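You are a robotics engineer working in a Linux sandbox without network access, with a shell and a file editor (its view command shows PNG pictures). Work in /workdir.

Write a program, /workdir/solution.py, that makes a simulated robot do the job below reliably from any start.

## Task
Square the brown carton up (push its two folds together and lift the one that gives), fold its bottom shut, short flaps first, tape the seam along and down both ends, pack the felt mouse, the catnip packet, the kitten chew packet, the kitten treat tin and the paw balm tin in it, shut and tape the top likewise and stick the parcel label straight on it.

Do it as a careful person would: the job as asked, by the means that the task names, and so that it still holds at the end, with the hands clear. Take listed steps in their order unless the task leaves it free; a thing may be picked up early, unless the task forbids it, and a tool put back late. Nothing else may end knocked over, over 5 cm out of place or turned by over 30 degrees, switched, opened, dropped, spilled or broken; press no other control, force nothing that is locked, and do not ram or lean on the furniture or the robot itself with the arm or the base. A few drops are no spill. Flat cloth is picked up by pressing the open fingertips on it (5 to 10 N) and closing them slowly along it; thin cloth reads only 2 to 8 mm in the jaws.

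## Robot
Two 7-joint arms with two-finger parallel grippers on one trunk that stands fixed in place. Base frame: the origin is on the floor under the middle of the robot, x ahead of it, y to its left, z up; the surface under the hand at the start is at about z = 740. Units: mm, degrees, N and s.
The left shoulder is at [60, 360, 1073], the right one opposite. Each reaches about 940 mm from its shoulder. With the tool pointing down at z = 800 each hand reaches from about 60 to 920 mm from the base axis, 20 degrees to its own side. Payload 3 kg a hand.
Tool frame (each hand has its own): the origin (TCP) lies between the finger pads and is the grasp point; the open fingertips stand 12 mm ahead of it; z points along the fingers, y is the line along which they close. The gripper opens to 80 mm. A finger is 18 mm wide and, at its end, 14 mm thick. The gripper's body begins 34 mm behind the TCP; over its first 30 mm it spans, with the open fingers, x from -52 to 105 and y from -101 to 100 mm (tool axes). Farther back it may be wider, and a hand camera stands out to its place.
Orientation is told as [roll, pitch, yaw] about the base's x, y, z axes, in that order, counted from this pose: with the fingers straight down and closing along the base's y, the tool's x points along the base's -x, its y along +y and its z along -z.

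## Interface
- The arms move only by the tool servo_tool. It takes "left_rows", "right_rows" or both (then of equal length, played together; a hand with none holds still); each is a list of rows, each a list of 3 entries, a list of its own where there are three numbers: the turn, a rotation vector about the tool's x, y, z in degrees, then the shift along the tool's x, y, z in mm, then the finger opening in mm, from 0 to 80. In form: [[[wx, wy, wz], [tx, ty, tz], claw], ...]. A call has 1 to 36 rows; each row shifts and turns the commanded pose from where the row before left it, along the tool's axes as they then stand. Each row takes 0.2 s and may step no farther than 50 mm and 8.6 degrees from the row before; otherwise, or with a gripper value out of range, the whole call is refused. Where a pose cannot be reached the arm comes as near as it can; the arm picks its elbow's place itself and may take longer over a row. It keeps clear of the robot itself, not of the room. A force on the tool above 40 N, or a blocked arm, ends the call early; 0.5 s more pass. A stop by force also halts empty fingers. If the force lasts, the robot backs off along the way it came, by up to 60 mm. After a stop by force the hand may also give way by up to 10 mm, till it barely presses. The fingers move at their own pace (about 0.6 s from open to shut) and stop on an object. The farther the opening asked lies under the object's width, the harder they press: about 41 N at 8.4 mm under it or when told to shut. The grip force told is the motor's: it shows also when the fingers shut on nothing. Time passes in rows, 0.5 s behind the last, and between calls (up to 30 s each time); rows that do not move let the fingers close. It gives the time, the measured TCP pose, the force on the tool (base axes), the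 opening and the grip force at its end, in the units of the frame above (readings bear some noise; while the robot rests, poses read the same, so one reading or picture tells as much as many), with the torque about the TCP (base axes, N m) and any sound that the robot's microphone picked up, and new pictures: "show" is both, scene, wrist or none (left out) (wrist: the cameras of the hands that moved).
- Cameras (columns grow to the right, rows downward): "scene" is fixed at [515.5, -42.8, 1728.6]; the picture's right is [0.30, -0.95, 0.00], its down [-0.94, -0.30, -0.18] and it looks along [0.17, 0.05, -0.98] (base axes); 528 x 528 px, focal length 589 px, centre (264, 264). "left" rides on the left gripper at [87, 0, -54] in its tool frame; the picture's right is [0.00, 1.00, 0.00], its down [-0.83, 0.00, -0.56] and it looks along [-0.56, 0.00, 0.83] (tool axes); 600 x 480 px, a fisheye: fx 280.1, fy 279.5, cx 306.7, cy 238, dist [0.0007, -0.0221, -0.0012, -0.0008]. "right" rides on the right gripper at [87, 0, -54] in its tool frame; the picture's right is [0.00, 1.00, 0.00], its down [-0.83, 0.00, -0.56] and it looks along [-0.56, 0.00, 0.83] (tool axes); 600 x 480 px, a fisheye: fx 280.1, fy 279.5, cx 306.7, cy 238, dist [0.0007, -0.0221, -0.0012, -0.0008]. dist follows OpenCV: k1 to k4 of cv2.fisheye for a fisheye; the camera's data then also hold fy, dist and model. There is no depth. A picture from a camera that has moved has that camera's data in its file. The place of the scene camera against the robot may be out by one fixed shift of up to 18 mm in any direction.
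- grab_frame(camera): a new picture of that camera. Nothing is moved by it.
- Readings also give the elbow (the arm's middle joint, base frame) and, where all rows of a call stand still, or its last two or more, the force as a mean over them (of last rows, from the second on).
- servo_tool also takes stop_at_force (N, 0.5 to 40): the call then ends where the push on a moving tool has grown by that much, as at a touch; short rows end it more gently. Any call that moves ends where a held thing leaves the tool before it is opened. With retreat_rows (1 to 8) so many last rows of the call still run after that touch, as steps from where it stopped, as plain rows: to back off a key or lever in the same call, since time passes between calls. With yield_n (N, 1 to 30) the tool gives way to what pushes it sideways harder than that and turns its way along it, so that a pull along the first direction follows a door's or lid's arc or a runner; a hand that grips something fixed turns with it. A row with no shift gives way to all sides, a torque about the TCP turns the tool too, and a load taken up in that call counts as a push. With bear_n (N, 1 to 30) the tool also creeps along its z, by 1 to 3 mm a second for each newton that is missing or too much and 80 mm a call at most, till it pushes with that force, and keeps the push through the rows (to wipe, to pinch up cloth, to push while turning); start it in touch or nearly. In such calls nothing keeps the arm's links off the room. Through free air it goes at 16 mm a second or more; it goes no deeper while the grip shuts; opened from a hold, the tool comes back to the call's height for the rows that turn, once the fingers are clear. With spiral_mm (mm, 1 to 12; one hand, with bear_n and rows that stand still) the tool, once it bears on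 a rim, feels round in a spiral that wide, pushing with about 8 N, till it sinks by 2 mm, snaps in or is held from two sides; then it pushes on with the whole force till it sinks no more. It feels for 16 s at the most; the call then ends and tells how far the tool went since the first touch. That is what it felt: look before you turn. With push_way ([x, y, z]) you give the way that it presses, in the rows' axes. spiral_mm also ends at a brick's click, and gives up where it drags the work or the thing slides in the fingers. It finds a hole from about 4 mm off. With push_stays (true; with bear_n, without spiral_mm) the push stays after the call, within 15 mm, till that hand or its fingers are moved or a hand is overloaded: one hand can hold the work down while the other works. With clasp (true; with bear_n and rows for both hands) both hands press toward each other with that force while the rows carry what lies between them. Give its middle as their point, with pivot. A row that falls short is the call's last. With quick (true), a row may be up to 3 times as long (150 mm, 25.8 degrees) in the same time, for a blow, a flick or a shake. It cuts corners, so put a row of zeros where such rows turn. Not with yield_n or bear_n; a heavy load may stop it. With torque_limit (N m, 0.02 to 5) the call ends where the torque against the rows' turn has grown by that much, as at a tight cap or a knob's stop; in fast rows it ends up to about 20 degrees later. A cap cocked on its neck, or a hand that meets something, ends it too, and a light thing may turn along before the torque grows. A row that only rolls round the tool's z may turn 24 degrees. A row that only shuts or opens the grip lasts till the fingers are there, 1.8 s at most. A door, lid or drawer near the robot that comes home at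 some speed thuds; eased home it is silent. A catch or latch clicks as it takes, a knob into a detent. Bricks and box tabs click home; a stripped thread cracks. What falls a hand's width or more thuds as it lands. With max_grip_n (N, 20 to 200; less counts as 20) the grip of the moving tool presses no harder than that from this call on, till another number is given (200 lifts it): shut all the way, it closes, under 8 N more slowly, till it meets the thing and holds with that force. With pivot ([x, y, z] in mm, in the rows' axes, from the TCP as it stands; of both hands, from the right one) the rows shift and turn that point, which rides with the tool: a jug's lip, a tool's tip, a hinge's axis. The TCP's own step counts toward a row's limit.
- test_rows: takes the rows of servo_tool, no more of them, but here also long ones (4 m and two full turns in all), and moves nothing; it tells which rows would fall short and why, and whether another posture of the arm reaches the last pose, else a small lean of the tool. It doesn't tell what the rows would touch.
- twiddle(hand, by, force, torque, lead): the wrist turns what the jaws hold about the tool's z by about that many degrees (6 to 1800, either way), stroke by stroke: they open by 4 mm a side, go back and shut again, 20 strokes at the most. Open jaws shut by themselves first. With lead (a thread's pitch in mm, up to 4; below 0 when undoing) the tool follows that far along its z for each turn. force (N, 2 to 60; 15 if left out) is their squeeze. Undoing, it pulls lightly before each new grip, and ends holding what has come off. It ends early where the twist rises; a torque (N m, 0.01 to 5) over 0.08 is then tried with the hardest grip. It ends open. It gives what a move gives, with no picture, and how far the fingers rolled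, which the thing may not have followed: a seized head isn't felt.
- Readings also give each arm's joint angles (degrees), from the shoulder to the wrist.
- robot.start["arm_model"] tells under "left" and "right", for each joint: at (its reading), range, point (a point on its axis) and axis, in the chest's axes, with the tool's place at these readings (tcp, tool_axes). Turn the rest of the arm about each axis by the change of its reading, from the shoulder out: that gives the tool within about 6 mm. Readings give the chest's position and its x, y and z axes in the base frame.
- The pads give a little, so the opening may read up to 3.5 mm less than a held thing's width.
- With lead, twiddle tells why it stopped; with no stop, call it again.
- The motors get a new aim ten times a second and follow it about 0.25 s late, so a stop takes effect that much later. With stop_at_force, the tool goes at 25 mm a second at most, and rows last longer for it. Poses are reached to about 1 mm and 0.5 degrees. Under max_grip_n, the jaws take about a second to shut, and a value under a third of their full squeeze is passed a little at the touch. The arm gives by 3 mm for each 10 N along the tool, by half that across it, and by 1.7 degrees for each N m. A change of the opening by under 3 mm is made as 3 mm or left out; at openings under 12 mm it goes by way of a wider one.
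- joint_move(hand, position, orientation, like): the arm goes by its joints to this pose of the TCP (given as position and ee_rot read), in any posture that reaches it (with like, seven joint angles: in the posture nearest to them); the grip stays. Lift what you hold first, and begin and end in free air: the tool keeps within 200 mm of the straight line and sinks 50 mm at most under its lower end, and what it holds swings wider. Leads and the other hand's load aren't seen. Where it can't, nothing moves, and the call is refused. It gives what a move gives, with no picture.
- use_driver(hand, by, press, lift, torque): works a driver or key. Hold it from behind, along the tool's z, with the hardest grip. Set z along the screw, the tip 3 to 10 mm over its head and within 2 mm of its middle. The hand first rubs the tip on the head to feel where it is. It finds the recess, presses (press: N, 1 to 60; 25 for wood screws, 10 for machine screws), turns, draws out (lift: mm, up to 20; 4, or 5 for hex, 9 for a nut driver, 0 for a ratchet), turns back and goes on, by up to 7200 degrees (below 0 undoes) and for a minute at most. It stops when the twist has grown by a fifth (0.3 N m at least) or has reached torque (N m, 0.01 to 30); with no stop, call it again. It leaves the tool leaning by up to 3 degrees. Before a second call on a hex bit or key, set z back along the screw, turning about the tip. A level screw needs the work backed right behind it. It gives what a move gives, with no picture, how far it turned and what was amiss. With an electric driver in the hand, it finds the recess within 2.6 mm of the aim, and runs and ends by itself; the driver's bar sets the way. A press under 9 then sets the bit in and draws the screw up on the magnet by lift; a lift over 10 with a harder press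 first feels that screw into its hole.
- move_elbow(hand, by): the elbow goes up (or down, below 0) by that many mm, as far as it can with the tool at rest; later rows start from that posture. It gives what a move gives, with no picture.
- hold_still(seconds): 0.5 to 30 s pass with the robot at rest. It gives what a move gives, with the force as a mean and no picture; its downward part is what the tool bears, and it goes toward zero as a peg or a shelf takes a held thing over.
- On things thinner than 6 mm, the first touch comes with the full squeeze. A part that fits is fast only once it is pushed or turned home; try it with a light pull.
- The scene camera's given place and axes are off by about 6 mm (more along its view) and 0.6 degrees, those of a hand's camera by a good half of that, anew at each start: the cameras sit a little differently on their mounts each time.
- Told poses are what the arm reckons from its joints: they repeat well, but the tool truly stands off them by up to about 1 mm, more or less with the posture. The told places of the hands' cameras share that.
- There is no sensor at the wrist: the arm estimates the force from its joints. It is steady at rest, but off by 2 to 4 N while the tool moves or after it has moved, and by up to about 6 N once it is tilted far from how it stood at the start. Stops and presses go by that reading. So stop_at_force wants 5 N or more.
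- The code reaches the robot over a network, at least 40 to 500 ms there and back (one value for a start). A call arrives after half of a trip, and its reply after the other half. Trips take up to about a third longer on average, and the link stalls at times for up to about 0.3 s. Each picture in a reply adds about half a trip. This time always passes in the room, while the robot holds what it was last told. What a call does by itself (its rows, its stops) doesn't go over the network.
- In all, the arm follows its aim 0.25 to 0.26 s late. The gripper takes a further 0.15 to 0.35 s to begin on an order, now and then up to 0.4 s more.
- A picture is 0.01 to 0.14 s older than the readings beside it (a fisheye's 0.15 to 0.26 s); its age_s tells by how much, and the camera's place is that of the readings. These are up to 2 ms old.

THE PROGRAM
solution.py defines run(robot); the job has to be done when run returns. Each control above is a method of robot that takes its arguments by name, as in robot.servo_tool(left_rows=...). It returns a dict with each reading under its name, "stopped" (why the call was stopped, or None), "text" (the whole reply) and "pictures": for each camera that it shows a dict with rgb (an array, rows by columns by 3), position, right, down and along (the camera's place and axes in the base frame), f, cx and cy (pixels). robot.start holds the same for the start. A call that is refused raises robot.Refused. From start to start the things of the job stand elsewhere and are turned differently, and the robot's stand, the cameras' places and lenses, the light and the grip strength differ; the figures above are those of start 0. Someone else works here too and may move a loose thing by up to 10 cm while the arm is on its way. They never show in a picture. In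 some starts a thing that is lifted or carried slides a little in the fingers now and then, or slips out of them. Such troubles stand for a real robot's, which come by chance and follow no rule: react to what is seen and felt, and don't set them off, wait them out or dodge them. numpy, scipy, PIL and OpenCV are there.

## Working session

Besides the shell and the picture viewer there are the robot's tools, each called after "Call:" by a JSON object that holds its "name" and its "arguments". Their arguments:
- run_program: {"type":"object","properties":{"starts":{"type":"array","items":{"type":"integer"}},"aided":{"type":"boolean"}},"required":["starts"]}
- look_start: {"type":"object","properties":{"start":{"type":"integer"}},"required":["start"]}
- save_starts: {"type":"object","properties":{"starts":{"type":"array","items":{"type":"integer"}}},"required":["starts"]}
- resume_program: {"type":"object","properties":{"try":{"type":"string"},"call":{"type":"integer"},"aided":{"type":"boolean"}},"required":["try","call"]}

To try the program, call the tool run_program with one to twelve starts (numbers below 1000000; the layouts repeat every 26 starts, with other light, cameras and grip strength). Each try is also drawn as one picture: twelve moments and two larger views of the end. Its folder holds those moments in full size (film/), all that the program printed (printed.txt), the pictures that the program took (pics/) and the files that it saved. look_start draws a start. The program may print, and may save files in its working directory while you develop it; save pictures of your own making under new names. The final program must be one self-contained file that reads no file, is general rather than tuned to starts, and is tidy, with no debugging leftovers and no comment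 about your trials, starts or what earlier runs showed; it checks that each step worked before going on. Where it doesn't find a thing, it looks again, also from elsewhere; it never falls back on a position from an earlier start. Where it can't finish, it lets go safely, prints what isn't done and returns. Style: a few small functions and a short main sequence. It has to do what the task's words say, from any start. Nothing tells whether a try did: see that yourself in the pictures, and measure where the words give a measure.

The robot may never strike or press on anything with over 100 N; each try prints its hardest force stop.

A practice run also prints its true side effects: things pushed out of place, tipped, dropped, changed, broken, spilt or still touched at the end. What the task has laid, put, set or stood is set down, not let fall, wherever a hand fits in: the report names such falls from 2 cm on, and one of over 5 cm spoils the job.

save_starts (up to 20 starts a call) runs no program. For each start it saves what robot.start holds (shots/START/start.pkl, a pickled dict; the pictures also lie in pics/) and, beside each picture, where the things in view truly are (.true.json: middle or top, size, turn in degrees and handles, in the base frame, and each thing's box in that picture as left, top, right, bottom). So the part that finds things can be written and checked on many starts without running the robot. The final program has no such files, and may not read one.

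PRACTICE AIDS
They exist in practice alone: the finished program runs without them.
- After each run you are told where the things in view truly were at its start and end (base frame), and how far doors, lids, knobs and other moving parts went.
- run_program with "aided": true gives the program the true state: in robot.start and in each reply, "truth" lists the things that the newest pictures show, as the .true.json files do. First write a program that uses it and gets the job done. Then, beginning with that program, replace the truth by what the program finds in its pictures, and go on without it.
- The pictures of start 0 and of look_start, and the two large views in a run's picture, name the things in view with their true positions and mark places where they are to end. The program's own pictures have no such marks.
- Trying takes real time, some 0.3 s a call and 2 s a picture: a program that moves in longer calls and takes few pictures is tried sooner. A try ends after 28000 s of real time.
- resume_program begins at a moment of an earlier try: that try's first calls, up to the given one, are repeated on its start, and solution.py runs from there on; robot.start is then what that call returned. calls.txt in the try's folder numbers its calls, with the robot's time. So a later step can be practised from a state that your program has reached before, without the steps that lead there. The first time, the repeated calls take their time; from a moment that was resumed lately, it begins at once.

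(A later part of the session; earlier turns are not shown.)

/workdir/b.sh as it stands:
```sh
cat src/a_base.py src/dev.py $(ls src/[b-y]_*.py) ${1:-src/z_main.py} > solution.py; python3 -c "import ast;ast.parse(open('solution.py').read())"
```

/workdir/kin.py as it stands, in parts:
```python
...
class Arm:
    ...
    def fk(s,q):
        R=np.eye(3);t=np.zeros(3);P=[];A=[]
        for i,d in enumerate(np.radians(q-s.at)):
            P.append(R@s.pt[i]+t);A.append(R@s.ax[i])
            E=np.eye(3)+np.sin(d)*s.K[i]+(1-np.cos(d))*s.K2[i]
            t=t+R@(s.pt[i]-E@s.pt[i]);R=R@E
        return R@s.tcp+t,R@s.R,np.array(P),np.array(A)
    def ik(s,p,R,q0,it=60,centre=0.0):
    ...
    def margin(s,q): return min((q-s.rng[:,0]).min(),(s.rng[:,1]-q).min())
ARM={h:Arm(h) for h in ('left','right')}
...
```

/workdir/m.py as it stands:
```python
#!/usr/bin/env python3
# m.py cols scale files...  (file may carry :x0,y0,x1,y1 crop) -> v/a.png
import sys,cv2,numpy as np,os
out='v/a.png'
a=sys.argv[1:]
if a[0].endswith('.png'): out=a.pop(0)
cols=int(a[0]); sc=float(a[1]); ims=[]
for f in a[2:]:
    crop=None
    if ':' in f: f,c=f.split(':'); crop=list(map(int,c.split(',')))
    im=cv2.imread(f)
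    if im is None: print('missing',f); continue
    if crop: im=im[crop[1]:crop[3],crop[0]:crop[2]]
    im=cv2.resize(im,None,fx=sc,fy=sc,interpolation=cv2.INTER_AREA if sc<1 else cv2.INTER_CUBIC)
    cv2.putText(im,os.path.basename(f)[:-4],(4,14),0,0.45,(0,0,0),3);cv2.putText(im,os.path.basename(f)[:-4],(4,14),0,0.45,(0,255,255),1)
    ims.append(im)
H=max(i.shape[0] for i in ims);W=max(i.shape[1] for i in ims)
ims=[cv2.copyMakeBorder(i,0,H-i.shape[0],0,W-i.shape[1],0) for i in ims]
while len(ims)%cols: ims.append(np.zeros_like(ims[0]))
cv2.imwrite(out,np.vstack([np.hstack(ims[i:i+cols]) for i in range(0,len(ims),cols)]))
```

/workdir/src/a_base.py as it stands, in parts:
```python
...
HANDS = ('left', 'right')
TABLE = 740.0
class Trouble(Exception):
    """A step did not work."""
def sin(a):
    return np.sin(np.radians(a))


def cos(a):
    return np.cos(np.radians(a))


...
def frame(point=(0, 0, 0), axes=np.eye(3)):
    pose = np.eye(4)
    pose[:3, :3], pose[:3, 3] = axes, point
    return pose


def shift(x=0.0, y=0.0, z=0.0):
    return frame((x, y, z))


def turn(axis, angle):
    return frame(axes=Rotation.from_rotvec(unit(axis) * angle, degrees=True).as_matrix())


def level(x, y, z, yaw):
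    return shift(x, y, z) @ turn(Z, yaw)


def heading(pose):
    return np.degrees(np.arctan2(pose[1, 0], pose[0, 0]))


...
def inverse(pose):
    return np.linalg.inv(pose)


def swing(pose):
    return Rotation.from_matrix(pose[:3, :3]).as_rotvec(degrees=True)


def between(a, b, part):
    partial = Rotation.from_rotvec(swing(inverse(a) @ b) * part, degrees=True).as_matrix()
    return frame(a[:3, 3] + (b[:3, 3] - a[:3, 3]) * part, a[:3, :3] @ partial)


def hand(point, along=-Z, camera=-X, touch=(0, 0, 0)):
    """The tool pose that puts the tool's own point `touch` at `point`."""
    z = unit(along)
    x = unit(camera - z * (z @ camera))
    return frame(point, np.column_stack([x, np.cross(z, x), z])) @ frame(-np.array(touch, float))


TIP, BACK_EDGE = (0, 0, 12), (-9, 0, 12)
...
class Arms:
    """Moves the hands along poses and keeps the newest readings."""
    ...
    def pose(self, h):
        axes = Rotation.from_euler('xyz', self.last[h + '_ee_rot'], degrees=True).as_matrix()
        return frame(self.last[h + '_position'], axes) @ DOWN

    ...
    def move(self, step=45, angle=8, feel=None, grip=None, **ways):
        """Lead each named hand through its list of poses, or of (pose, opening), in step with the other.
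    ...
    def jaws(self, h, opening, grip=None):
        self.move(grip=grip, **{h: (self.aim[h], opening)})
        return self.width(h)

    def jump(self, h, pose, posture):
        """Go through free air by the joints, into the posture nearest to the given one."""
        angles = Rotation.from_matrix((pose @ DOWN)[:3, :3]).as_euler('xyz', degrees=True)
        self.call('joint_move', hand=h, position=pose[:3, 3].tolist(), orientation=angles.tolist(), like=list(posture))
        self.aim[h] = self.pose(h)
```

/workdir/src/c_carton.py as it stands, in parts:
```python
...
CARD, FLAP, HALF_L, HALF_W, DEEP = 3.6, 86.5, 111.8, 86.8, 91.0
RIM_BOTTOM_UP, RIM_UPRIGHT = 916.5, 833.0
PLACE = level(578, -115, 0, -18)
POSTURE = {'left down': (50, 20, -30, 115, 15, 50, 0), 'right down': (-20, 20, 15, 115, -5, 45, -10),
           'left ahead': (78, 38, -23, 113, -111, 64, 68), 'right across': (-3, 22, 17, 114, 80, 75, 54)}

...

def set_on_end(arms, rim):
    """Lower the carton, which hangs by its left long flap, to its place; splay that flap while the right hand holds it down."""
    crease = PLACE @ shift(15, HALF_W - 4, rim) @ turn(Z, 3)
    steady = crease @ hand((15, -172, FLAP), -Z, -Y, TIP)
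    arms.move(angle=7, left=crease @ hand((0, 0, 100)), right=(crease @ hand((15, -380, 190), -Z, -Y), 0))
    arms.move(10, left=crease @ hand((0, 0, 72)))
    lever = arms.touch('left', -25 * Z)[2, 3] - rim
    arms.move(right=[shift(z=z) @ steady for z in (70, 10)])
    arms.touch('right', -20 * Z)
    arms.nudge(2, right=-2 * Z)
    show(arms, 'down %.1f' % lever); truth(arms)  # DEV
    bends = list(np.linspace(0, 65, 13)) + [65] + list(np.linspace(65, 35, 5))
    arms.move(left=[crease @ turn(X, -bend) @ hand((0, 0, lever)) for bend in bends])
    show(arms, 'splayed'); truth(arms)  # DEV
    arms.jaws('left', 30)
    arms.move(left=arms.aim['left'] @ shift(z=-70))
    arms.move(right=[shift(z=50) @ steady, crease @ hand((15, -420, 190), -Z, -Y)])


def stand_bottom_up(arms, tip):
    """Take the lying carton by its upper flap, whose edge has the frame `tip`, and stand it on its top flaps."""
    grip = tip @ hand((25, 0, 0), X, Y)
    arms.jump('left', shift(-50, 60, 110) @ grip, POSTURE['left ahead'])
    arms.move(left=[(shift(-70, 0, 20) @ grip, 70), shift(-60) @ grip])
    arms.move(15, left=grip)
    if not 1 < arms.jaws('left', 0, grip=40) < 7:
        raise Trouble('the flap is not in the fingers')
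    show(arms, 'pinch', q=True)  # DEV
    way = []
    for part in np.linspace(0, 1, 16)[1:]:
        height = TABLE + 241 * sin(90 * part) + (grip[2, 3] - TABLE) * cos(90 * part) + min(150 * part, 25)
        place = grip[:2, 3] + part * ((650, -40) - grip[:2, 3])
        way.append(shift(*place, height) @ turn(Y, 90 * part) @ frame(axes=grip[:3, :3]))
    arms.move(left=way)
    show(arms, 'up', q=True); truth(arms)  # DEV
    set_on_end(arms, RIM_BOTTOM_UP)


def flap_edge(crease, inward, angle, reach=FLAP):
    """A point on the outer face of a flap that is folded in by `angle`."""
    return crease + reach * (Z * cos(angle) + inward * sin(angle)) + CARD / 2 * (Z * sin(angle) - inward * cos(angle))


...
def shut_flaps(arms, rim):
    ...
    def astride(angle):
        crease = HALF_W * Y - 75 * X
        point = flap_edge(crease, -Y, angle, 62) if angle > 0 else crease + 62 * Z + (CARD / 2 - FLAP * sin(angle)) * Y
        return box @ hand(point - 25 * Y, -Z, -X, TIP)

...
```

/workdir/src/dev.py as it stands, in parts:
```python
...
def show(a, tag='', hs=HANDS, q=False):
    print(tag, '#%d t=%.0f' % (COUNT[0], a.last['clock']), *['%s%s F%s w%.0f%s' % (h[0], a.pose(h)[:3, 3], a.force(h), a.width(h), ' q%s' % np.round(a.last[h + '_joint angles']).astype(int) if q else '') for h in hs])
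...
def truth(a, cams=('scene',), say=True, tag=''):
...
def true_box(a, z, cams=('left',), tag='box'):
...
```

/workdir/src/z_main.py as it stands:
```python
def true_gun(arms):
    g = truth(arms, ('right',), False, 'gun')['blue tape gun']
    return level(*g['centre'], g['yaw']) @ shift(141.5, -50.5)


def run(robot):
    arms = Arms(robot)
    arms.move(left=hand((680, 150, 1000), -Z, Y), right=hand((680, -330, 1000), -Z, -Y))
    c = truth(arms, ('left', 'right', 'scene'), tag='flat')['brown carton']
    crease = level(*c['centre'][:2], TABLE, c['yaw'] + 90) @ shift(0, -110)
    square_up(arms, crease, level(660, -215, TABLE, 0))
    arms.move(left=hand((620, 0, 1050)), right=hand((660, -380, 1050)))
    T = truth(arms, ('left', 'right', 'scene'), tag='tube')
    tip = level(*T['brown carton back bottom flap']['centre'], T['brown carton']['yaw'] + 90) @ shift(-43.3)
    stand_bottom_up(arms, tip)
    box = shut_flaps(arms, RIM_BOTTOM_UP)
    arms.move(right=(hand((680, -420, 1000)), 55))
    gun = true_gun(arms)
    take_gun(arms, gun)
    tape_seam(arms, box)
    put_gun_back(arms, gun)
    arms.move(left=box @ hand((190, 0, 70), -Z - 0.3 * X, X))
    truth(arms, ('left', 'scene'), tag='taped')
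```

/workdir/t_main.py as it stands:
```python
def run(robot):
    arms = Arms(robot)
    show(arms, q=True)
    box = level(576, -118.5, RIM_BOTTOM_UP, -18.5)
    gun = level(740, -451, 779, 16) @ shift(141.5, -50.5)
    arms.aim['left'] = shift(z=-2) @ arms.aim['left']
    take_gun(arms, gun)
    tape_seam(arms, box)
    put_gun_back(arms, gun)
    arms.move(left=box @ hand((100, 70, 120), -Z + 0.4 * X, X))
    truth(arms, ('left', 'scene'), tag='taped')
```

Call:
{"name": "resume_program", "arguments": {"try": "047_start104", "call": 71, "aided": true}}

```text
start 104: the program crashed; ended at 208 s after 13 calls; force stops 0; side effects: gift back bottom is still touched; gift front bottom is still touched; gift gun is still touched; picture: runs/048_start104/film.png
truly, at the start (base frame, mm): brown carton middle [666.0, -18.0, 742.0], turned -90.0 degrees; felt mouse middle [661.0, 173.0, 762.0], turned 0.0 degrees; brown carton inside top [627.0, -18.0, 828.0], turned -90.0 degrees; catnip packet middle [836.0, 313.0, 766.0], turned -88.0 degrees; kitten chew packet middle [752.0, 315.0, 767.0], turned -93.0 degrees; kitten treat tin middle [836.0, 193.0, 771.0], turned -90.0 degrees; paw balm tin middle [756.0, 215.0, 764.0], turned -90.0 degrees; parcel label middle [583.0, 297.0, 825.0], turned -90.0 degrees; label feeder middle [609.0, 297.0, 787.0], turned -90.0 degrees; goods board middle [700.0, 255.0, 745.0], turned -90.0 degrees; brown carton back bottom flap middle [576.0, -188.0, 752.0], turned to 0.0 degrees (shut 90.0, open 0.0); brown carton front bottom flap middle [577.0, -18.0, 742.0], turned to 0.0 degrees (shut 90.0, open 0.0); brown carton left bottom flap middle [581.0, 7.0, 749.0], turned to 0.0 degrees (shut 90.0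, open 0.0); brown carton back wall middle [665.0, -188.0, 752.0], turned to 178.0 degrees (shut 90.0, open 0.0); brown carton left wall middle [666.0, 7.0, 749.0], turned to 2.0 degrees (shut 90.0, open 0.0); tea towel middle [450.0, 702.0, 882.0], its own corners [[283.0, 815.0, 880.0], [285.0, 811.0, 882.0], [292.0, 812.0, 883.0], [296.0, 812.0, 886.0]], 27% lying open
truly, at the end (base frame, mm): brown carton middle [546.0, -200.0, 871.0], turned -18.0 degrees; felt mouse middle [661.0, 173.0, 762.0], turned 0.0 degrees; brown carton inside top [573.0, -117.0, 911.0], turned -18.0 degrees; catnip packet middle [836.0, 313.0, 766.0], turned -88.0 degrees; kitten chew packet middle [752.0, 315.0, 767.0], turned -93.0 degrees; kitten treat tin middle [836.0, 193.0, 771.0], turned -90.0 degrees; paw balm tin middle [756.0, 215.0, 764.0], turned -90.0 degrees; parcel label middle [583.0, 297.0, 825.0], turned -90.0 degrees; brown carton left bottom flap middle [510.0, -98.0, 913.0], turned to 90.0 degrees (shut 90.0, open 0.0); brown carton left wall middle [469.0, -83.0, 871.0], turned to 87.7 degrees (shut 90.0, open 0.0); blue tape gun middle [652.0, -144.0, 1072.0], turned 98.0 degrees; brown carton front bottom flap middle [559.0, -159.0, 917.0], turned to 90.3 degrees (shut 90.0, open 0.0); brown carton back bottom flap middle [592.0, -78.0, 917.0], turned to 90.3 degrees (shut 90.0, open 0.0); brown carton back wall middle [606.0, -36.0, 871.0], turned to 92.3 degrees (shut 90.0, open 0.0); brown carton right bottom flap middle [642.0, -138.0, 913.0], turned to 90.0 degrees (shut 90.0, open 0.0); brown carton left top flap middle [469.0, -83.0, 787.0], turned to 0.0 degrees (shut 90.0, open 0.0)
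truly, parts that move: brown carton back bottom flap turns from 90 (shut) to 0 (open) degrees: 0 at the start, -35 to 90.3 on the way, 90.3 at the end; brown carton front bottom flap turns from 90 (shut) to 0 (open) degrees: 0 at the start, -1.5 to 90.3 on the way, 90.3 at the end; brown carton left bottom flap turns from 90 (shut) to 0 (open) degrees: 0 at the start, 0 to 91.1 on the way, 90 at the end; brown carton back wall turns from 90 (shut) to 0 (open) degrees: 178 at the start, 92.2 to 178 on the way, 92.3 at the end; brown carton left wall turns from 90 (shut) to 0 (open) degrees: 2 at the start, 2 to 87.8 on the way, 87.7 at the end; brown carton right bottom flap turns from 90 (shut) to 0 (open) degrees: -0 at the start, -0 to 91.3 on the way, 90 at the end; brown carton right wall turns from 90 (shut) to 0 (open) degrees: 81.3 at the start, 78.3 to 87.8 on the way, 87.7 at the end; brown carton back top flap turns from 90 (shut) to 0 (open) degrees: 0.1 at the start, 0 to 0.9 on the way, 0.9 at the end
 #0 t=171 l[505.5 -95.6 931.6] F[-1.9 -2.6  6.6] w50 q[ 44  24   2 107  -1  49  28] r[ 680.5 -419.4 1000.3] F[-0.5  1.3  1.5] w56 q[ -9  17   4 107  -2  56  -5]
  roller (138, -42, -46) [140.2   1.9 -43.7] F [ 0.   1.7 -2.1] [-0.45, -0.13, -0.05] w 22.0  [-12  60  18  61  73  72 108]
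  roller (125.6, -42, -46) [127.    1.1 -42.1] F [-0.4  1.8 -3.5] [-0.28, -0.17, -0.11] w 22.0  [-12  57  18  66  74  71 107]
  roller (122.6, -42, -46) [125.8   0.8 -42.5] F [ 1.4  0.3 -2.5] [-0.4, -0.41, -0.11] w 22.0  [-13  56  18  67  74  71 107]
  roller (119.6, -42, -46) [125.    1.  -44.5] F [ 5.5 -0.5 -1.7] [-0.51, -0.65, 0.0] w 22.0 heard: rip [-13  56  18  68  74  70 106]
  roller (119.6, -12, -46) [124.1   0.  -14.3] F [ 3.5  0.1 -3.9] [-0.47, -0.55, -0.06] w 22.3 heard: rip [-13  53  19  69  74  71 108]
  roller (105.6, 10.5, 0) [106.4   0.7  13. ] F [0.8 2.1 4.3] [-0.29, 0.09, -0.1] w 22.0 heard: rip [-17  16  25 110  89  58  57]
   #13 NOTE right hand out of reach, approached as far as the arm can: row 11 (row 11: the arm would meet the other arm; short by 5.0 mm and 0.0 degrees)
Traceback (most recent call last):
  File "solution.py", line 409, in run
    tape_seam(arms, box)
    ~~~~~~~~~^^^^^^^^^^^
  File "solution.py", line 385, in tape_seam
    to((15, 10.5, 0), step=8)
    ~~^^^^^^^^^^^^^^^^^^^^^^^
  File "solution.py", line 373, in to
    arms.move(step, right=[roller(*key) for key in keys])
    ~~~~~~~~~^^^^^^^^^^^^^^^^^^^^^^^^^^^^^^^^^^^^^^^^^^^^
  File "solution.py", line 133, in move
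    raise Trouble(reply['stopped'] or 'a pose was out of reach')
<run_path>.Trouble: a pose was out of reach
```

```bash
cd /workdir && sed -i 's/to((15, 10.5, 0), step=8)/to((32, 10.5, 0), step=8)/' src/d_tape.py && sed -i 's/HALF_W \* Y - 75 \* X/HALF_W * Y - 82 * X/' src/c_carton.py && sh b.sh t_main.py
```

```text
(no output)
```

Call:
{"name": "resume_program", "arguments": {"try": "047_start104", "call": 71, "aided": true}}

```text
start 104: the program ran to its end; ended at 257 s after 33 calls; force stops 0; side effects: none; picture: runs/049_start104/film.png
truly, at the start (base frame, mm): brown carton middle [666.0, -18.0, 742.0], turned -90.0 degrees; felt mouse middle [661.0, 173.0, 762.0], turned 0.0 degrees; brown carton inside top [627.0, -18.0, 828.0], turned -90.0 degrees; catnip packet middle [836.0, 313.0, 766.0], turned -88.0 degrees; kitten chew packet middle [752.0, 315.0, 767.0], turned -93.0 degrees; kitten treat tin middle [836.0, 193.0, 771.0], turned -90.0 degrees; paw balm tin middle [756.0, 215.0, 764.0], turned -90.0 degrees; parcel label middle [583.0, 297.0, 825.0], turned -90.0 degrees; label feeder middle [609.0, 297.0, 787.0], turned -90.0 degrees; goods board middle [700.0, 255.0, 745.0], turned -90.0 degrees; brown carton back bottom flap middle [576.0, -188.0, 752.0], turned to 0.0 degrees (shut 90.0, open 0.0); brown carton front bottom flap middle [577.0, -18.0, 742.0], turned to 0.0 degrees (shut 90.0, open 0.0); brown carton left bottom flap middle [581.0, 7.0, 749.0], turned to 0.0 degrees (shut 90.0, open 0.0); brown carton back wall middle [665.0, -188.0, 752.0], turned to 178.0 degrees (shut 90.0, open 0.0); brown carton left wall middle [666.0, 7.0, 749.0], turned to 2.0 degrees (shut 90.0, open 0.0); tea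 towel middle [450.0, 702.0, 882.0], its own corners [[283.0, 815.0, 880.0], [285.0, 811.0, 882.0], [292.0, 812.0, 883.0], [296.0, 812.0, 886.0]], 27% lying open
truly, at the end (base frame, mm): brown carton middle [546.0, -199.0, 871.0], turned -18.0 degrees; felt mouse middle [661.0, 173.0, 762.0], turned 0.0 degrees; catnip packet middle [836.0, 313.0, 766.0], turned -88.0 degrees; kitten chew packet middle [752.0, 315.0, 767.0], turned -93.0 degrees; kitten treat tin middle [836.0, 193.0, 771.0], turned -90.0 degrees; paw balm tin middle [756.0, 215.0, 764.0], turned -90.0 degrees; parcel label middle [583.0, 297.0, 825.0], turned -90.0 degrees; brown carton right bottom flap middle [642.0, -137.0, 913.0], turned to 90.0 degrees (shut 90.0, open 0.0); brown carton back bottom flap middle [593.0, -77.0, 917.0], turned to 90.3 degrees (shut 90.0, open 0.0); blue tape gun middle [745.0, -450.0, 779.0], turned 16.0 degrees; brown carton right wall middle [683.0, -152.0, 871.0], turned to 87.7 degrees (shut 90.0, open 0.0); tape gun board middle [745.0, -449.0, 745.0], turned -76.0 degrees; brown carton back wall middle [606.0, -36.0, 871.0], turned to 92.3 degrees (shut 90.0, open 0.0); brown carton front bottom flap middle [560.0, -158.0, 917.0], turned to 90.3 degrees (shut 90.0, open 0.0); brown carton left bottom flap middle [510.0, -98.0, 913.0], turned to 90.0 degrees (shut 90.0, open 0.0); brown carton right top flap middle [683.0, -152.0, 787.0], turned to -0.0 degrees (shut 90.0, open 0.0)
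truly, parts that move: brown carton back bottom flap turns from 90 (shut) to 0 (open) degrees: 0 at the start, 0 to 90.3 on the way, 90.3 at the end; brown carton front bottom flap turns from 90 (shut) to 0 (open) degrees: 0 at the start, 0 to 90.3 on the way, 90.3 at the end; brown carton left bottom flap turns from 90 (shut) to 0 (open) degrees: 0 at the start, 0 to 90 on the way, 90 at the end; brown carton back wall turns from 90 (shut) to 0 (open) degrees: 178 at the start, 92.3 to 178 on the way, 92.3 at the end; brown carton left wall turns from 90 (shut) to 0 (open) degrees: 2 at the start, 2 to 87.7 on the way, 87.7 at the end; brown carton right bottom flap turns from 90 (shut) to 0 (open) degrees: 89.7 at the start, 89.7 to 90 on the way, 90 at the end; brown carton left top flap turns from 90 (shut) to 0 (open) degrees: 0 at the start, 0 to 0 on the way, 0 at the end; brown carton front top flap turns from 90 (shut) to 0 (open) degrees: 1.1 at the start, 1.1 to 1.1 on the way, 1.1 at the end
 #0 t=171 l[505.5 -95.6 931.6] F[-1.9 -2.6  6.6] w50 q[ 44  24   2 107  -1  49  28] r[ 680.5 -419.4 1000.3] F[-0.5  1.3  1.5] w56 q[ -9  17   4 107  -2  56  -5]
  roller (138, -42, -46) [141.4   1.  -43.9] F [ 0.8  0.7 -2.4] [-0.45, -0.07, 0.03] w 22.0  [-12  60  18  60  73  72 109]
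  roller (125.6, -42, -46) [127.1   0.5 -41.6] F [-0.4  0.9 -2.2] [-0.38, -0.22, -0.07] w 22.0  [-12  57  18  66  74  71 108]
  roller (122.6, -42, -46) [126.    0.6 -42.9] F [ 2.7  0.7 -2.4] [-0.45, -0.48, -0.12] w 22.0  [-12  56  18  67  74  71 107]
  roller (119.6, -42, -46) [125.    0.1 -44.2] F [ 4.3  1.  -1.8] [-0.56, -0.59, -0.19] w 22.0 heard: rip [-13  56  18  68  74  70 106]
  roller (119.6, -12, -46) [124.1  -0.2 -13.6] F [ 3.1  0.6 -2.4] [-0.67, -0.52, -0.25] w 22.3  [-13  53  18  69  74  71 108]
  roller (105.6, 10.5, 0) [106.5   0.8  12.9] F [0.3 0.4 4.7] [-0.23, 0.16, -0.05] w 22.0 heard: rip [-17  16  25 110  89  58  57]
  roller (32, 10.5, 0) [34.2 -0.2 13.6] F [1.3 1.9 8. ] [-0.42, 0.27, 0.13] w 22.0 heard: rip [-17   5  26 124  96  59  53]
  TRUE half #15 BBF:90 BW:92 C[546, -200, 871] y-18 t90 FBF:90 LBF:90 LTF:0 LW:88 RBF:90
aside #18 t=216 l[654.5 -59.  933.8] F[-5.9  0.6 24.8] w49 q[ 17  39  17  87  17  51 -89] r[ 641.7 -130.2 1117.7] F[0.  2.4 5.1] w22 q[-17   5  26 124  96  59  53]
  roller (-108.6, 10.5, 5) [-107.5    0.3   13.3] F [1.4 2.  8.9] [-0.5, 0.18, 0.05] w 22.0 heard: rip, rip, rip, rip [-11 -21  30 148 112  60  47]
  roller (-120.6, -2, 52) [-116.3    2.     2.9] F [-2.   2.7  4.7] [-0.45, -0.66, 0.01] w 23.2  [  0 -44  52 169 155  55  -6]
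  roller (-117.6, -12, 52) [-112.7    2.3   -6.6] F [-0.7  3.3  6.7] [-0.73, -0.78, 0.05] w 24.5  [ -2 -43  54 169 156  58  -8]
  roller (-117.6, -30, 52) [-111.9    2.6  -23.6] F [-0.5  1.9  6.4] [-0.73, -1.02, 0.25] w 27.0 heard: rip [ -4 -40  56 170 159  60 -12]
  roller (-117.6, -45, 52) [-111.3    3.   -37.1] F [-1.4  2.3  6.5] [-0.68, -1.08, 0.08] w 29.1  [ -6 -37  58 170 160  62 -15]
  roller (-168.6, 90, 25) [-166.5    2.2   90.2] F [ 1.7  1.  -4.2] [-0.15, 0.2, 0.23] w 23.2 heard: rip, snap [ 50 -40  -5 154 122  22  24]
  TRUE taped #33 BBF:90 BW:92 C[546, -199, 871] y-18 t90 FBF:90 LBF:90 RBF:90 RTF:-0 RW:88
```

```bash
cd /workdir && ls runs/049_start104/pics runs/049_start104/film; ./m.py 3 1 runs/049_start104/pics/*_left.png runs/049_start104/pics/*_right.png runs/049_start104/pics/*_scene.png
```

```text
runs/049_start104/film:
00_167s.png
01_177s.png
02_177s.png
03_188s.png
04_202s.png
05_214s.png
06_214s.png
07_229s.png
08_247s.png
09_257s.png
10_257s.png
11_257s.png

runs/049_start104/pics:
114_right.json
114_right.png
115_left.json
115_left.png
135_left.json
135_left.png
136_scene.json
136_scene.png
```

View /workdir/v/a.png

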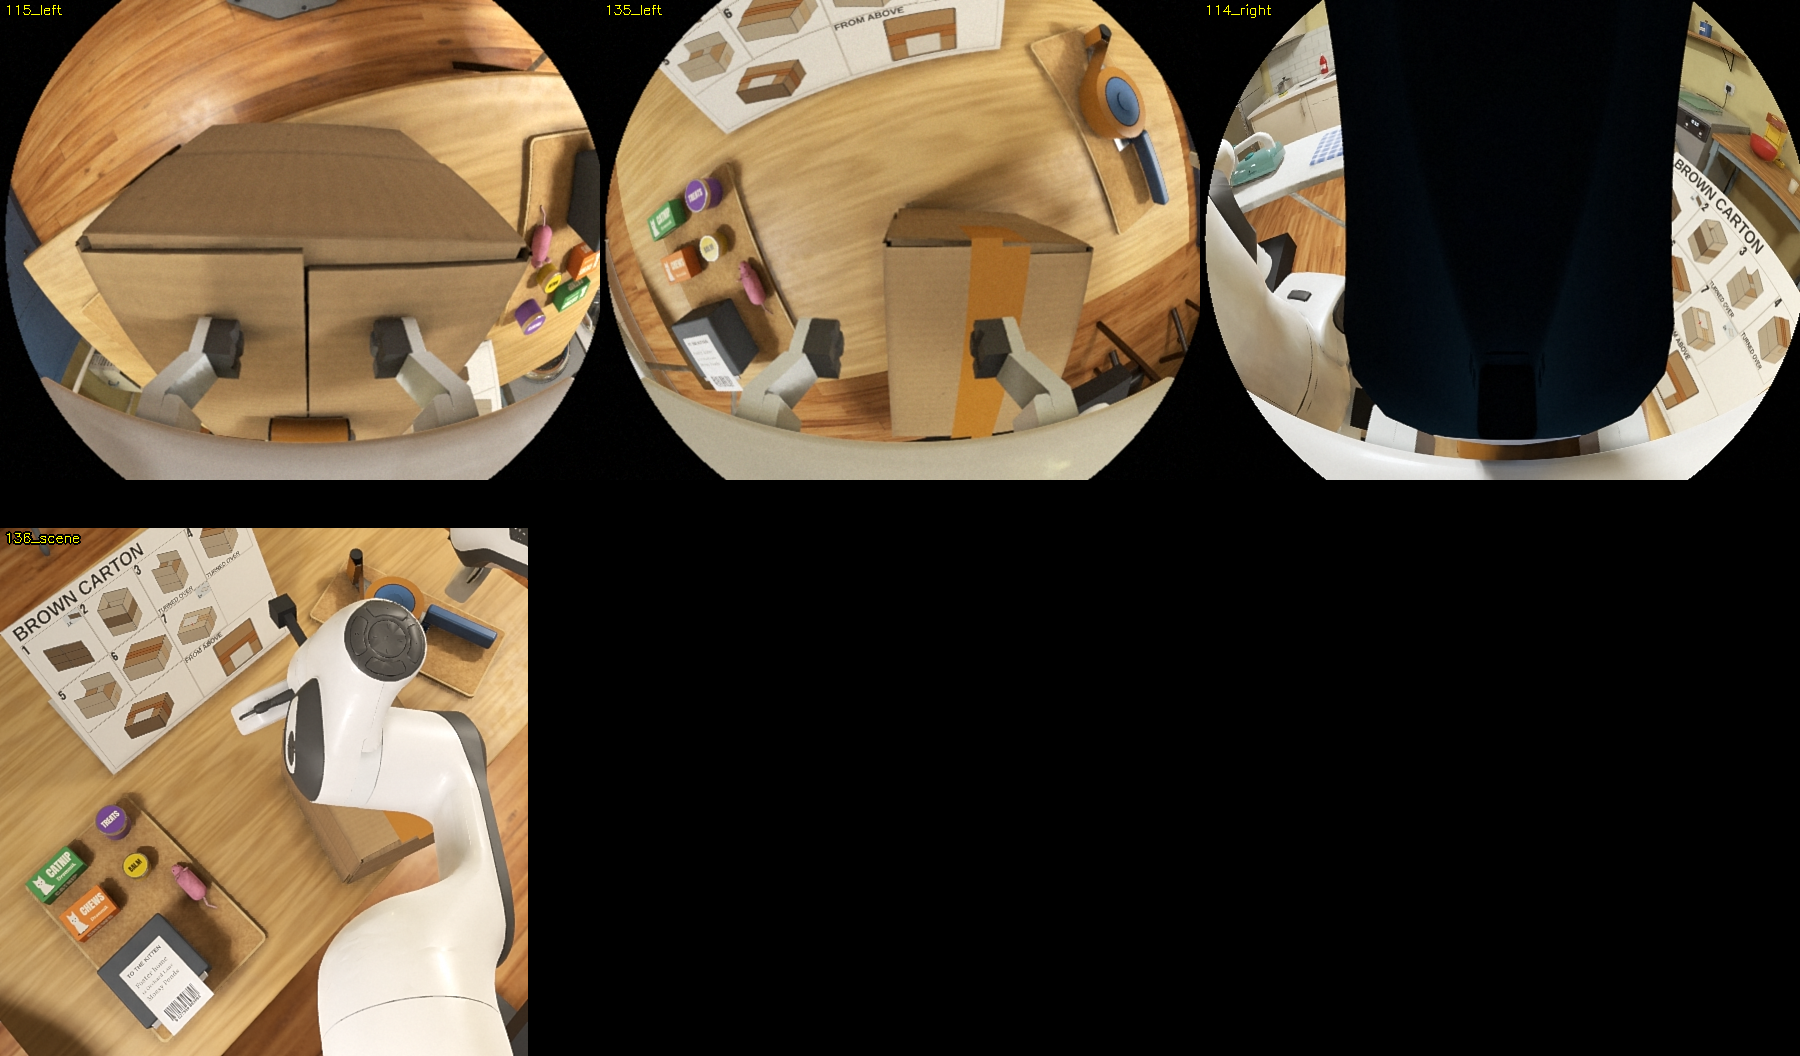

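```bash
cd /workdir; cat kin.py k2.py; sed -n '/^def run/,$p' runs/041_start104/solution.py; cat runs/041_start104/printed.txt | tail -12; tail -8 runs/049_start104/calls.txt; cat k7.py
```

```text
import numpy as np, pickle
from scipy.spatial.transform import Rotation as Rot
AM=pickle.load(open('/workdir/shots/0/start.pkl','rb'))['arm_model']
CH=np.array([0,0,1073.])
def skew(a): return np.array([[0,-a[2],a[1]],[a[2],0,-a[0]],[-a[1],a[0],0]])
class Arm:
    def __init__(s,h):
        m=AM[h]; s.at=np.array(m['at']); s.rng=np.array(m['range']); s.pt=np.array(m['point'])+CH; s.ax=np.array(m['axis']); s.ax/=np.linalg.norm(s.ax,axis=1)[:,None]
        s.tcp=np.array(m['tcp'])+CH; u,_,vt=np.linalg.svd(np.array(m['tool_axes']).T); s.R=u@vt; s.K=[skew(a) for a in s.ax]; s.K2=[k@k for k in s.K]
    def fk(s,q):
        R=np.eye(3);t=np.zeros(3);P=[];A=[]
        for i,d in enumerate(np.radians(q-s.at)):
            P.append(R@s.pt[i]+t);A.append(R@s.ax[i])
            E=np.eye(3)+np.sin(d)*s.K[i]+(1-np.cos(d))*s.K2[i]
            t=t+R@(s.pt[i]-E@s.pt[i]);R=R@E
        return R@s.tcp+t,R@s.R,np.array(P),np.array(A)
    def ik(s,p,R,q0,it=60,centre=0.0):
        q=np.array(q0,float); mid=s.rng.mean(1); half=(s.rng[:,1]-s.rng[:,0])/2
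        for k in range(it):
            a,B,P,A=s.fk(q); e=np.r_[(p-a)/300,Rot.from_matrix(R@B.T).as_rotvec()]
            if np.linalg.norm(e)<2e-4 and (centre==0 or k>it-10): break
            J=np.vstack([np.cross(A,a-P).T/300,A.T]); Ji=J.T@np.linalg.inv(J@J.T+1e-4*np.eye(6))
            dq=Ji@e
            if centre and k<it-10: dq+=(np.eye(7)-Ji@J)@(-centre*((q-mid)/half)**5)
            dq=np.degrees(dq); dq*=min(1,15/(np.abs(dq).max()+1e-9)); q=np.clip(q+dq,s.rng[:,0],s.rng[:,1])
        a,B,P,A=s.fk(q)
        return q,np.linalg.norm(p-a)+300*Rot.from_matrix(R@B.T).magnitude()
    def margin(s,q): return min((q-s.rng[:,0]).min(),(s.rng[:,1]-q).min())
ARM={h:Arm(h) for h in ('left','right')}
if __name__=='__main__':
    print(ARM['left'].fk(np.array([11.2, 46.9, 11.5, 100.0, -14.8, 34.7, -58.5]))[:2]); print(ARM['right'].fk(np.array([3.2, 38.7, 0.7, 112.5, -1.1, 28.5, -85.3]))[:2])
from kin import *
exec(open('dev/base.py').read())
rng=np.random.default_rng(0)
def sols(h,p,R,n=40):
    A=ARM[h]; out=[]
    for i in range(n):
        q,e=A.ik(p,R,rng.uniform(A.rng[:,0],A.rng[:,1]),80,0.3)
        if e<1: out.append((A.margin(q),q))
    out.sort(key=lambda t:-t[0]); return out
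def follow(h,path,q):
    A=ARM[h]; m=99; em=0
    for p,R in path:
        q,e=A.ik(p,R,q,20,0.1); m=min(m,A.margin(q)); em=max(em,e)
    return q,m,em
if __name__=='__main__':
    print(ARM['left'].rng.T)
    for h in HANDS:
      for cam in (Y,-Y):
        a=(V(550,-115,915),axes(X,cam))
        S=sols(h,*a)
        for m,q in S[:2]:
            print(h,cam,round(m),q.round(),ARM[h].fk(q)[2][3].round())
            for yaw in (90,-90):
                mid=(V(700,-100,1050),rot(Y,90)@a[1]); end=(V(650,-100+87*np.sign(yaw),985),rot(Z,yaw)@mid[1])
                q2,m2,e2=follow(h,line(a,mid,12)+line(mid,end,12),q); print('    ',yaw,q2.round(),round(m2),round(e2,1))
def run(robot):
    b = Bot(robot); b.claw = {'left': 0, 'right': 70}
    def st(tag):
        brief(b, tag); b.pic('scene')
        print('      ', [(e['centre'], e['yaw'], e['tilt']) for e in b.last['truth'] if e['name'] == 'brown carton'])
    c, F = V(573.5, -34.5, 0), rot(Z, -3); ey = F[:, 1]
    b.by(left=Y * 30, right=-Y * 30, step=15); b.by(left=Z * 110, right=Z * 110)
    b.jump('right', c + Z * 1000 - ey * 150, axes(ey, Z), like=[-3, 22, 17, 114, 80, 75, 54])
    for name, tau, z, w in (('flat', 0, 895, 0), ('side', 90, 900, 50), ('flat open', 0, 895, 70), ('tilt5', 5, 895, 70)):
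        def pose(side, gap, up):
            R = axes(-side * ey * cosd(tau) - Z * sind(tau), Z if tau < 30 else side * ey)
            return c + Z * (z + up) + side * ey * (88.6 + gap) - R @ V(0 if tau == 0 else 9 if tau < 30 else -9, 0, 12), R, w
        def both(gap, up, **k): b.go(left=pose(1, gap, up), right=pose(-1, gap, up), free=False, **k)
        both(40, 90); both(12, 0); both(-5, 0, step=3); st(name)
        both(-5, 20, step=4); st('   up'); both(-5, 0, step=4); both(40, 0, step=10); both(40, 90)
   up #35 t=405 l[578.6  91.5 978. ] F[-1.9 -0.1 -2.6] r[ 566.4 -158.6  934.8] F[-0.4  0.3  0.9]
       [([567.0, -126.0, 871.0], -3.0, 90)]
   #37 NOTE left hand out of reach, approached as far as the arm can: row 3 (row 3: joint 5, 6 at its end (1 is at the shoulder); short by 4.0 mm and 1.0 degrees)
   #37 NOTE the left forearm leant on something, up to 44 N
   #37 NOTE hardest press of base, trunk or arm so far: 56 N
   #37 NOTE stopped in row 3 (left hand): the arm was blocked (forearm on something outside); the commanded pose is now the measured one
   #38 NOTE left hand out of reach, approached as far as the arm can: row 1 (row 1: joint 5, 6 at its end (1 is at the shoulder); short by 6.0 mm and 1.0 degrees)
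   #38 NOTE the left forearm leant on something, up to 17 N
   #38 NOTE hardest press of base, trunk or arm so far: 56 N
   #39 NOTE left hand out of reach, approached as far as the arm can: row 1 (row 1: joint 5, 6 at its end (1 is at the shoulder); short by 8.0 mm and 6.0 degrees)
   #39 NOTE the left forearm leant on something, up to 24 N
   #39 NOTE hardest press of base, trunk or arm so far: 56 N
97 241.1 s servo_tool
98 246.8 s servo_tool
99 248.7 s servo_tool
100 250.7 s servo_tool
101 252.5 s servo_tool
102 256.0 s servo_tool
103 256.4 s grab_frame
104 257.1 s grab_frame
from k2 import *
F=rot(Z,-10); c=V(575,-60,848)
def st(a,z):
    G=F@rot(Y,a); tau=np.interp(a,[0,180],[20,-18]); RR=G@axes(Y*cosd(tau)-Z*sind(tau),-Z)
    return np.r_[c[:2],z]+G@V(0,-100,0),RR
P=[st(0,848)]+[st(a,915) for a in range(0,181,10)]+[st(180,810)]
for m,q in sols('right',*P[0],20)[:8]:
    q2,m2,e=follow('right',P,q); print(round(m),q.round(),q2.round(),round(m2),round(e))
print(st(90,0)[1])
```

```bash
cd /workdir && cat > k.py <<'E'
from kin import *
exec(open('src/a_base.py').read()); exec(open('src/c_carton.py').read())
np.set_printoptions(precision=0, suppress=True, linewidth=200)
rng=np.random.default_rng(0)
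def sols(h,P,n=24):
    A=ARM[h]; out=[]
    for i in range(n):
        q,e=A.ik(P[:3,3],P[:3,:3],rng.uniform(A.rng[:,0],A.rng[:,1]),80,0.3)
        if e<1 and not any(np.abs(q-o[1]).max()<25 for o in out): out.append((A.margin(q),q))
    out.sort(key=lambda t:-t[0]); return out
def dense(path):
    out=[]
    for a,b in zip(path,path[1:]):
        g=inverse(a)@b; n=int(max(np.linalg.norm(g[:3,3])/30,np.linalg.norm(swing(g))/7))+1
        out+=[between(a,b,(k+1)/n) for k in range(n)]
    return out
def follow(h,path,q,centre=0.1):
    A=ARM[h]; m=99; em=0
    for P in [path[0]]+dense(path):
        q,e=A.ik(P[:3,3],P[:3,:3],q,20,centre); m=min(m,A.margin(q)); em=max(em,e)
    return q,m,em
def study(h,path,n=24,k=4):
    for m,q in sols(h,path[0],n)[:k]:
        q2,m2,e=follow(h,path,q); J=ARM[h].fk(q)[2]; print('   ',h,q,'elbow',J[3],'->',q2,'margin %.0f err %.0f'%(m2,e))
E
cat > k8.py <<'E'
from k import *
K0=PLACE@shift(-62,0,898)
def K(p):
    a=90*p; xy=K0[:2,3]+p*(np.array([700,-120])-K0[:2,3])
    return level(*xy,740+175.6*sin(a)+158*cos(a)+min(100*p,12,100-100*p),-18*(1-p))@turn(Y,a)
for h,s in (('left',1),('right',-1)):
    for cam in (Z,-Z):
        print(h,cam); study(h,[K(p)@hand(s*88.6*Y,-s*Y,cam,TIP) for p in np.linspace(0,1,10)])
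for cam in (Z,-Z):
    g=hand((565,-33,860),X,cam); up=shift(650,-40,1010)@turn(Y,90)@frame(axes=g[:3,:3])
    print('pinch',cam); study('left',[shift(-70)@g,g,up,PLACE@hand((15,83,900),-Z,X*cam[2])])
E
python3 k8.py
```

```text
left [0. 0. 1.]
    left [ 30.  41. -15. 109.  95.  98.  31.] elbow [ 303.  246. 1259.] -> [  4.  51.  17.  89.  93.  71. 119.] margin 0 err 53
    left [-22.  51.  44. 111.  65.  66.  35.] elbow [ 345.  414. 1224.] -> [ -2.  52.  24.  89.  88.  67. 119.] margin 0 err 53
    left [-116.  -60.  125.  111.  123.  125.   38.] elbow [ 252.  123. 1191.] -> [-151.  -50.  164.   90.  112.   87.  119.] margin 0 err 68
    left [ 139.  -75. -114.  114.   35.   47.   51.] elbow [ 347.  508. 1124.] -> [ 164.  -59. -138.   90.   75.   57.  119.] margin 0 err 84
left [-0. -0. -1.]
    left [  41.   44.  -28.  110.  101.  105. -148.] elbow [ 291.  212. 1250.] -> [ 18.  49.  -2.  90. 104.  80. -50.] margin 50 err 0
    left [ -30.   59.   54.  112.   56.   59. -141.] elbow [ 349.  451. 1196.] -> [-14.  59.  42.  90.  75.  56. -50.] margin 40 err 0
    left [-115.  -61.  124.  112.  124.  126. -141.] elbow [ 250.  120. 1187.] -> [-126.  -63.  131.   93.  137.  104.  -38.] margin 27 err 0
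    left [ 138.  -77. -112.  114.   31.   45. -127.] elbow [ 345.  515. 1111.] -> [ 150.  -80. -112.   93.   41.   38.  -37.] margin 14 err 0
right [0. 0. 1.]
    right [-74.  51.  66. 147.  83.  45.  10.] elbow [ 207. -593. 1248.] -> [-14.  46.   9.  95.  80.  90. 119.] margin 0 err 52
    right [ 102.  -60. -110.  148.   77.   37.   12.] elbow [ 194. -626. 1208.] -> [ 152.  -50. -153.   96.   70.   81.  119.] margin 0 err 63
    right [ 39.  26. -41. 149. 113. 102.  16.] elbow [ 246. -278. 1329.] -> [  4.  47. -13.  95.  92. 101. 119.] margin 0 err 49
    right [-117.  -43.  119.  151.  125.  119.   24.] elbow [ 235. -177. 1279.] -> [-159.  -53.  145.   96.  106.  113.  119.] margin 0 err 57
right [-0. -0. -1.]
    right [ -78.   59.   70.  148.   77.   37. -169.] elbow [ 195. -624. 1210.] -> [-42.  58.  45.  97.  56.  70. -45.] margin 26 err 0
    right [  98.  -67. -108.  148.   71.   30. -166.] elbow [ 182. -647. 1170.] -> [ 126.  -72. -117.   99.   35.   58.  -35.] margin 26 err 0
    right [  40.   27.  -42.  149.  113.  102. -164.] elbow [ 246. -276. 1328.] -> [ 11.  49. -23.  95.  97. 106. -51.] margin 25 err 0
    right [-115.  -45.  117.  151.  127.  121. -154.] elbow [ 233. -165. 1270.] -> [-143.  -67.  123.   97.  127.  128.  -43.] margin 21 err 0
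pinch [0. 0. 1.]
    left [  90.   40.  -32.  128. -110.   65.   -8.] elbow [ 102.  103. 1270.] -> [  24.   36.   14.   94.  -10.   52. -156.] margin 46 err 0
    left [  54.   34.    4.  129. -122.   83.  -15.] elbow [ 198.  157. 1289.] -> [  16.   38.   24.   94.  -18.   53. -152.] margin 39 err 0
    left [-60. -67. 117. 126. -92.  35.  -2.] elbow [ -30.   58. 1160.] -> [-101.  -53.  123.   91.   48.   64. -188.] margin 21 err 0
    left [-147.  -37. -155.  131. -129.   92.  -21.] elbow [ 252.  196. 1280.] -> [-164.  -37. -157.   94.  -18.   53. -152.] margin 0 err 0
pinch [-0. -0. -1.]
    left [ -59.  -68.  117.  126.  -92.   34. -182.] elbow [ -33.   58. 1156.] -> [-129.  -79.   85.   27.  -98.  -33. -171.] margin 0 err 631
    left [  94.   42.  -36.  127. -109.   63. -187.] elbow [  89.   97. 1265.] -> [ -18.   90.   94.   89.  -90.   94. -209.] margin 0 err 515
    left [-25.  99.  64. 134. 160. 113. 102.] elbow [369. 422. 988.] -> [-23.  99. 105. 153. 164. 124.  55.] margin 0 err 1119
```

```bash
cd /workdir && python3 - <<'E'
p='src/c_carton.py'; s=open(p).read()
s=s.replace("def set_on_end(arms, rim):","def set_on_end(arms, rim, camera):")
s=s.replace("left=crease @ hand((0, 0, 100))","left=crease @ hand((0, 0, 100), -Z, camera)").replace("left=crease @ hand((0, 0, 72))","left=crease @ hand((0, 0, 72), -Z, camera)").replace("hand((0, 0, lever))","hand((0, 0, lever), -Z, camera)")
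s=s.replace("set_on_end(arms, RIM_BOTTOM_UP)","set_on_end(arms, RIM_BOTTOM_UP, -X)")
s=s.replace("'right across': (-3, 22, 17, 114, 80, 75, 54)}","'right across': (-3, 22, 17, 114, 80, 75, 54),\n           'left clasp': (10, 40, 5, 110, 85, 85, -143), 'right clasp': (0, 25, 0, 145, 100, 75, -165),\n           'left upright': (70, 30, -12, 125, -115, 75, -12)}")
s=s.replace("def flap_edge(",'''def lay_on_end_wall(arms, box):
    """Clasp the bottom-up carton between the hands and lay it on its far wall, with its opening toward the robot."""
    start = box @ shift(-62, 0, -18.5)

    def clasp(part, gap=0.0, rise=0.0):
        angle = 90 * part
        height = TABLE + 175.6 * sin(angle) + 158 * cos(angle) + min(150 * part, 12, 150 - 150 * part) + rise
        middle = level(*(start[:2, 3] + part * ((715, -120) - start[:2, 3])), height, heading(start) * (1 - part)) @ turn(Y, angle)
        return {h: middle @ hand(side * (HALF_W + CARD / 2 + gap) * Y, -side * Y, -Z, TIP) for h, side in zip(HANDS, (1, -1))}

    for h, opening in zip(HANDS, (0, 50)):
        arms.jump(h, clasp(0, 60, 170)[h], POSTURE[h + ' clasp'])
        arms.move(**{h: (clasp(0, 40, 60)[h], opening)})
    arms.move(**clasp(0, 12))
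    arms.move(3, **clasp(0, -5))
    show(arms, 'clasp', q=True)  # DEV
    poses = [clasp(0, -5, 4)] + [clasp(part, -5, 4) for part in np.linspace(0, 1, 21)[1:]]
    arms.move(15, **{h: [pose[h] for pose in poses] for h in HANDS})
    show(arms, 'turned', q=True); truth(arms)  # DEV
    arms.move(2, **clasp(1, -5))
    show(arms, 'down', q=True); truth(arms)  # DEV
    arms.move(3, **clasp(1, 10))
    arms.move(**{h: [clasp(1, 50, 20)[h], clasp(1, 70, 200)[h]] for h in HANDS})


def stand_upright(arms, tip):
    """Take the lying carton by its left flap, whose edge has the frame `tip`, and stand it on its bottom."""
    grip = tip @ hand((25, 0, 0), X, Z)
    arms.jump('left', shift(-90, 40, 170) @ grip, POSTURE['left upright'])
    arms.move(left=[(shift(-80, 0, 60) @ grip, 70), shift(-60) @ grip])
    arms.move(15, left=grip)
    if not 1 < arms.jaws('left', 0, grip=200) < 7:
        raise Trouble('the flap is not in the fingers')
    show(arms, 'pinch', q=True)  # DEV
    way = []
    for part in np.linspace(0, 1, 16)[1:]:
        height = TABLE + 155 * sin(90 * part) + (grip[2, 3] - TABLE) * cos(90 * part) + min(100 * part, 25)
        place = grip[:2, 3] + part * ((650, -35) - grip[:2, 3])
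        way.append(shift(*place, height) @ turn(Y, 90 * part) @ frame(axes=grip[:3, :3]))
    arms.move(left=way[:7]); show(arms, 'half', q=True); truth(arms)  # DEV
    arms.move(left=way[7:])
    show(arms, 'up', q=True); truth(arms)  # DEV
    set_on_end(arms, RIM_UPRIGHT, X)


def flap_edge(''')
open(p,'w').write(s)
E
cat > t_main.py <<'E'
def run(robot):
    arms = Arms(robot)
    box = level(576, -118.5, RIM_BOTTOM_UP, -18.5)
    arms.move(left=box @ hand((60, 150, 160), -Z, Y))
    arms.move(right=box @ hand((-90, -10, 40), -Z, -X)); truth(arms, ('right',), tag='near')
    arms.move(right=[box @ hand((-90, -10, 80), -Z, -X), box @ hand((0, -10, 80), -Z, -Y), box @ hand((120, -10, 40), -Z, X)]); truth(arms, ('right',), tag='far')
    arms.move(right=[box @ hand((100, -200, 170), -Z, -Y)], left=box @ hand((0, 250, 170), -Z, Y))
    lay_on_end_wall(arms, box)
    arms.jump('right', hand((680, -400, 1100), -Z, -Y), POSTURE['right down'])
    arms.jump('left', hand((560, 50, 1120)), POSTURE['left down'])
    T = truth(arms, ('left', 'scene'), tag='lying')
    print({k: (e['centre'], e.get('yaw'), e.get('tilt')) for k, e in T.items() if 'carton' in k})
    tip = shift(*T['brown carton back top flap']['centre']) @ shift(-43.3, 0, 5)
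    stand_upright(arms, tip)
    true_box(arms, RIM_UPRIGHT)
E
sh b.sh t_main.py
```

```text
(no output)
```

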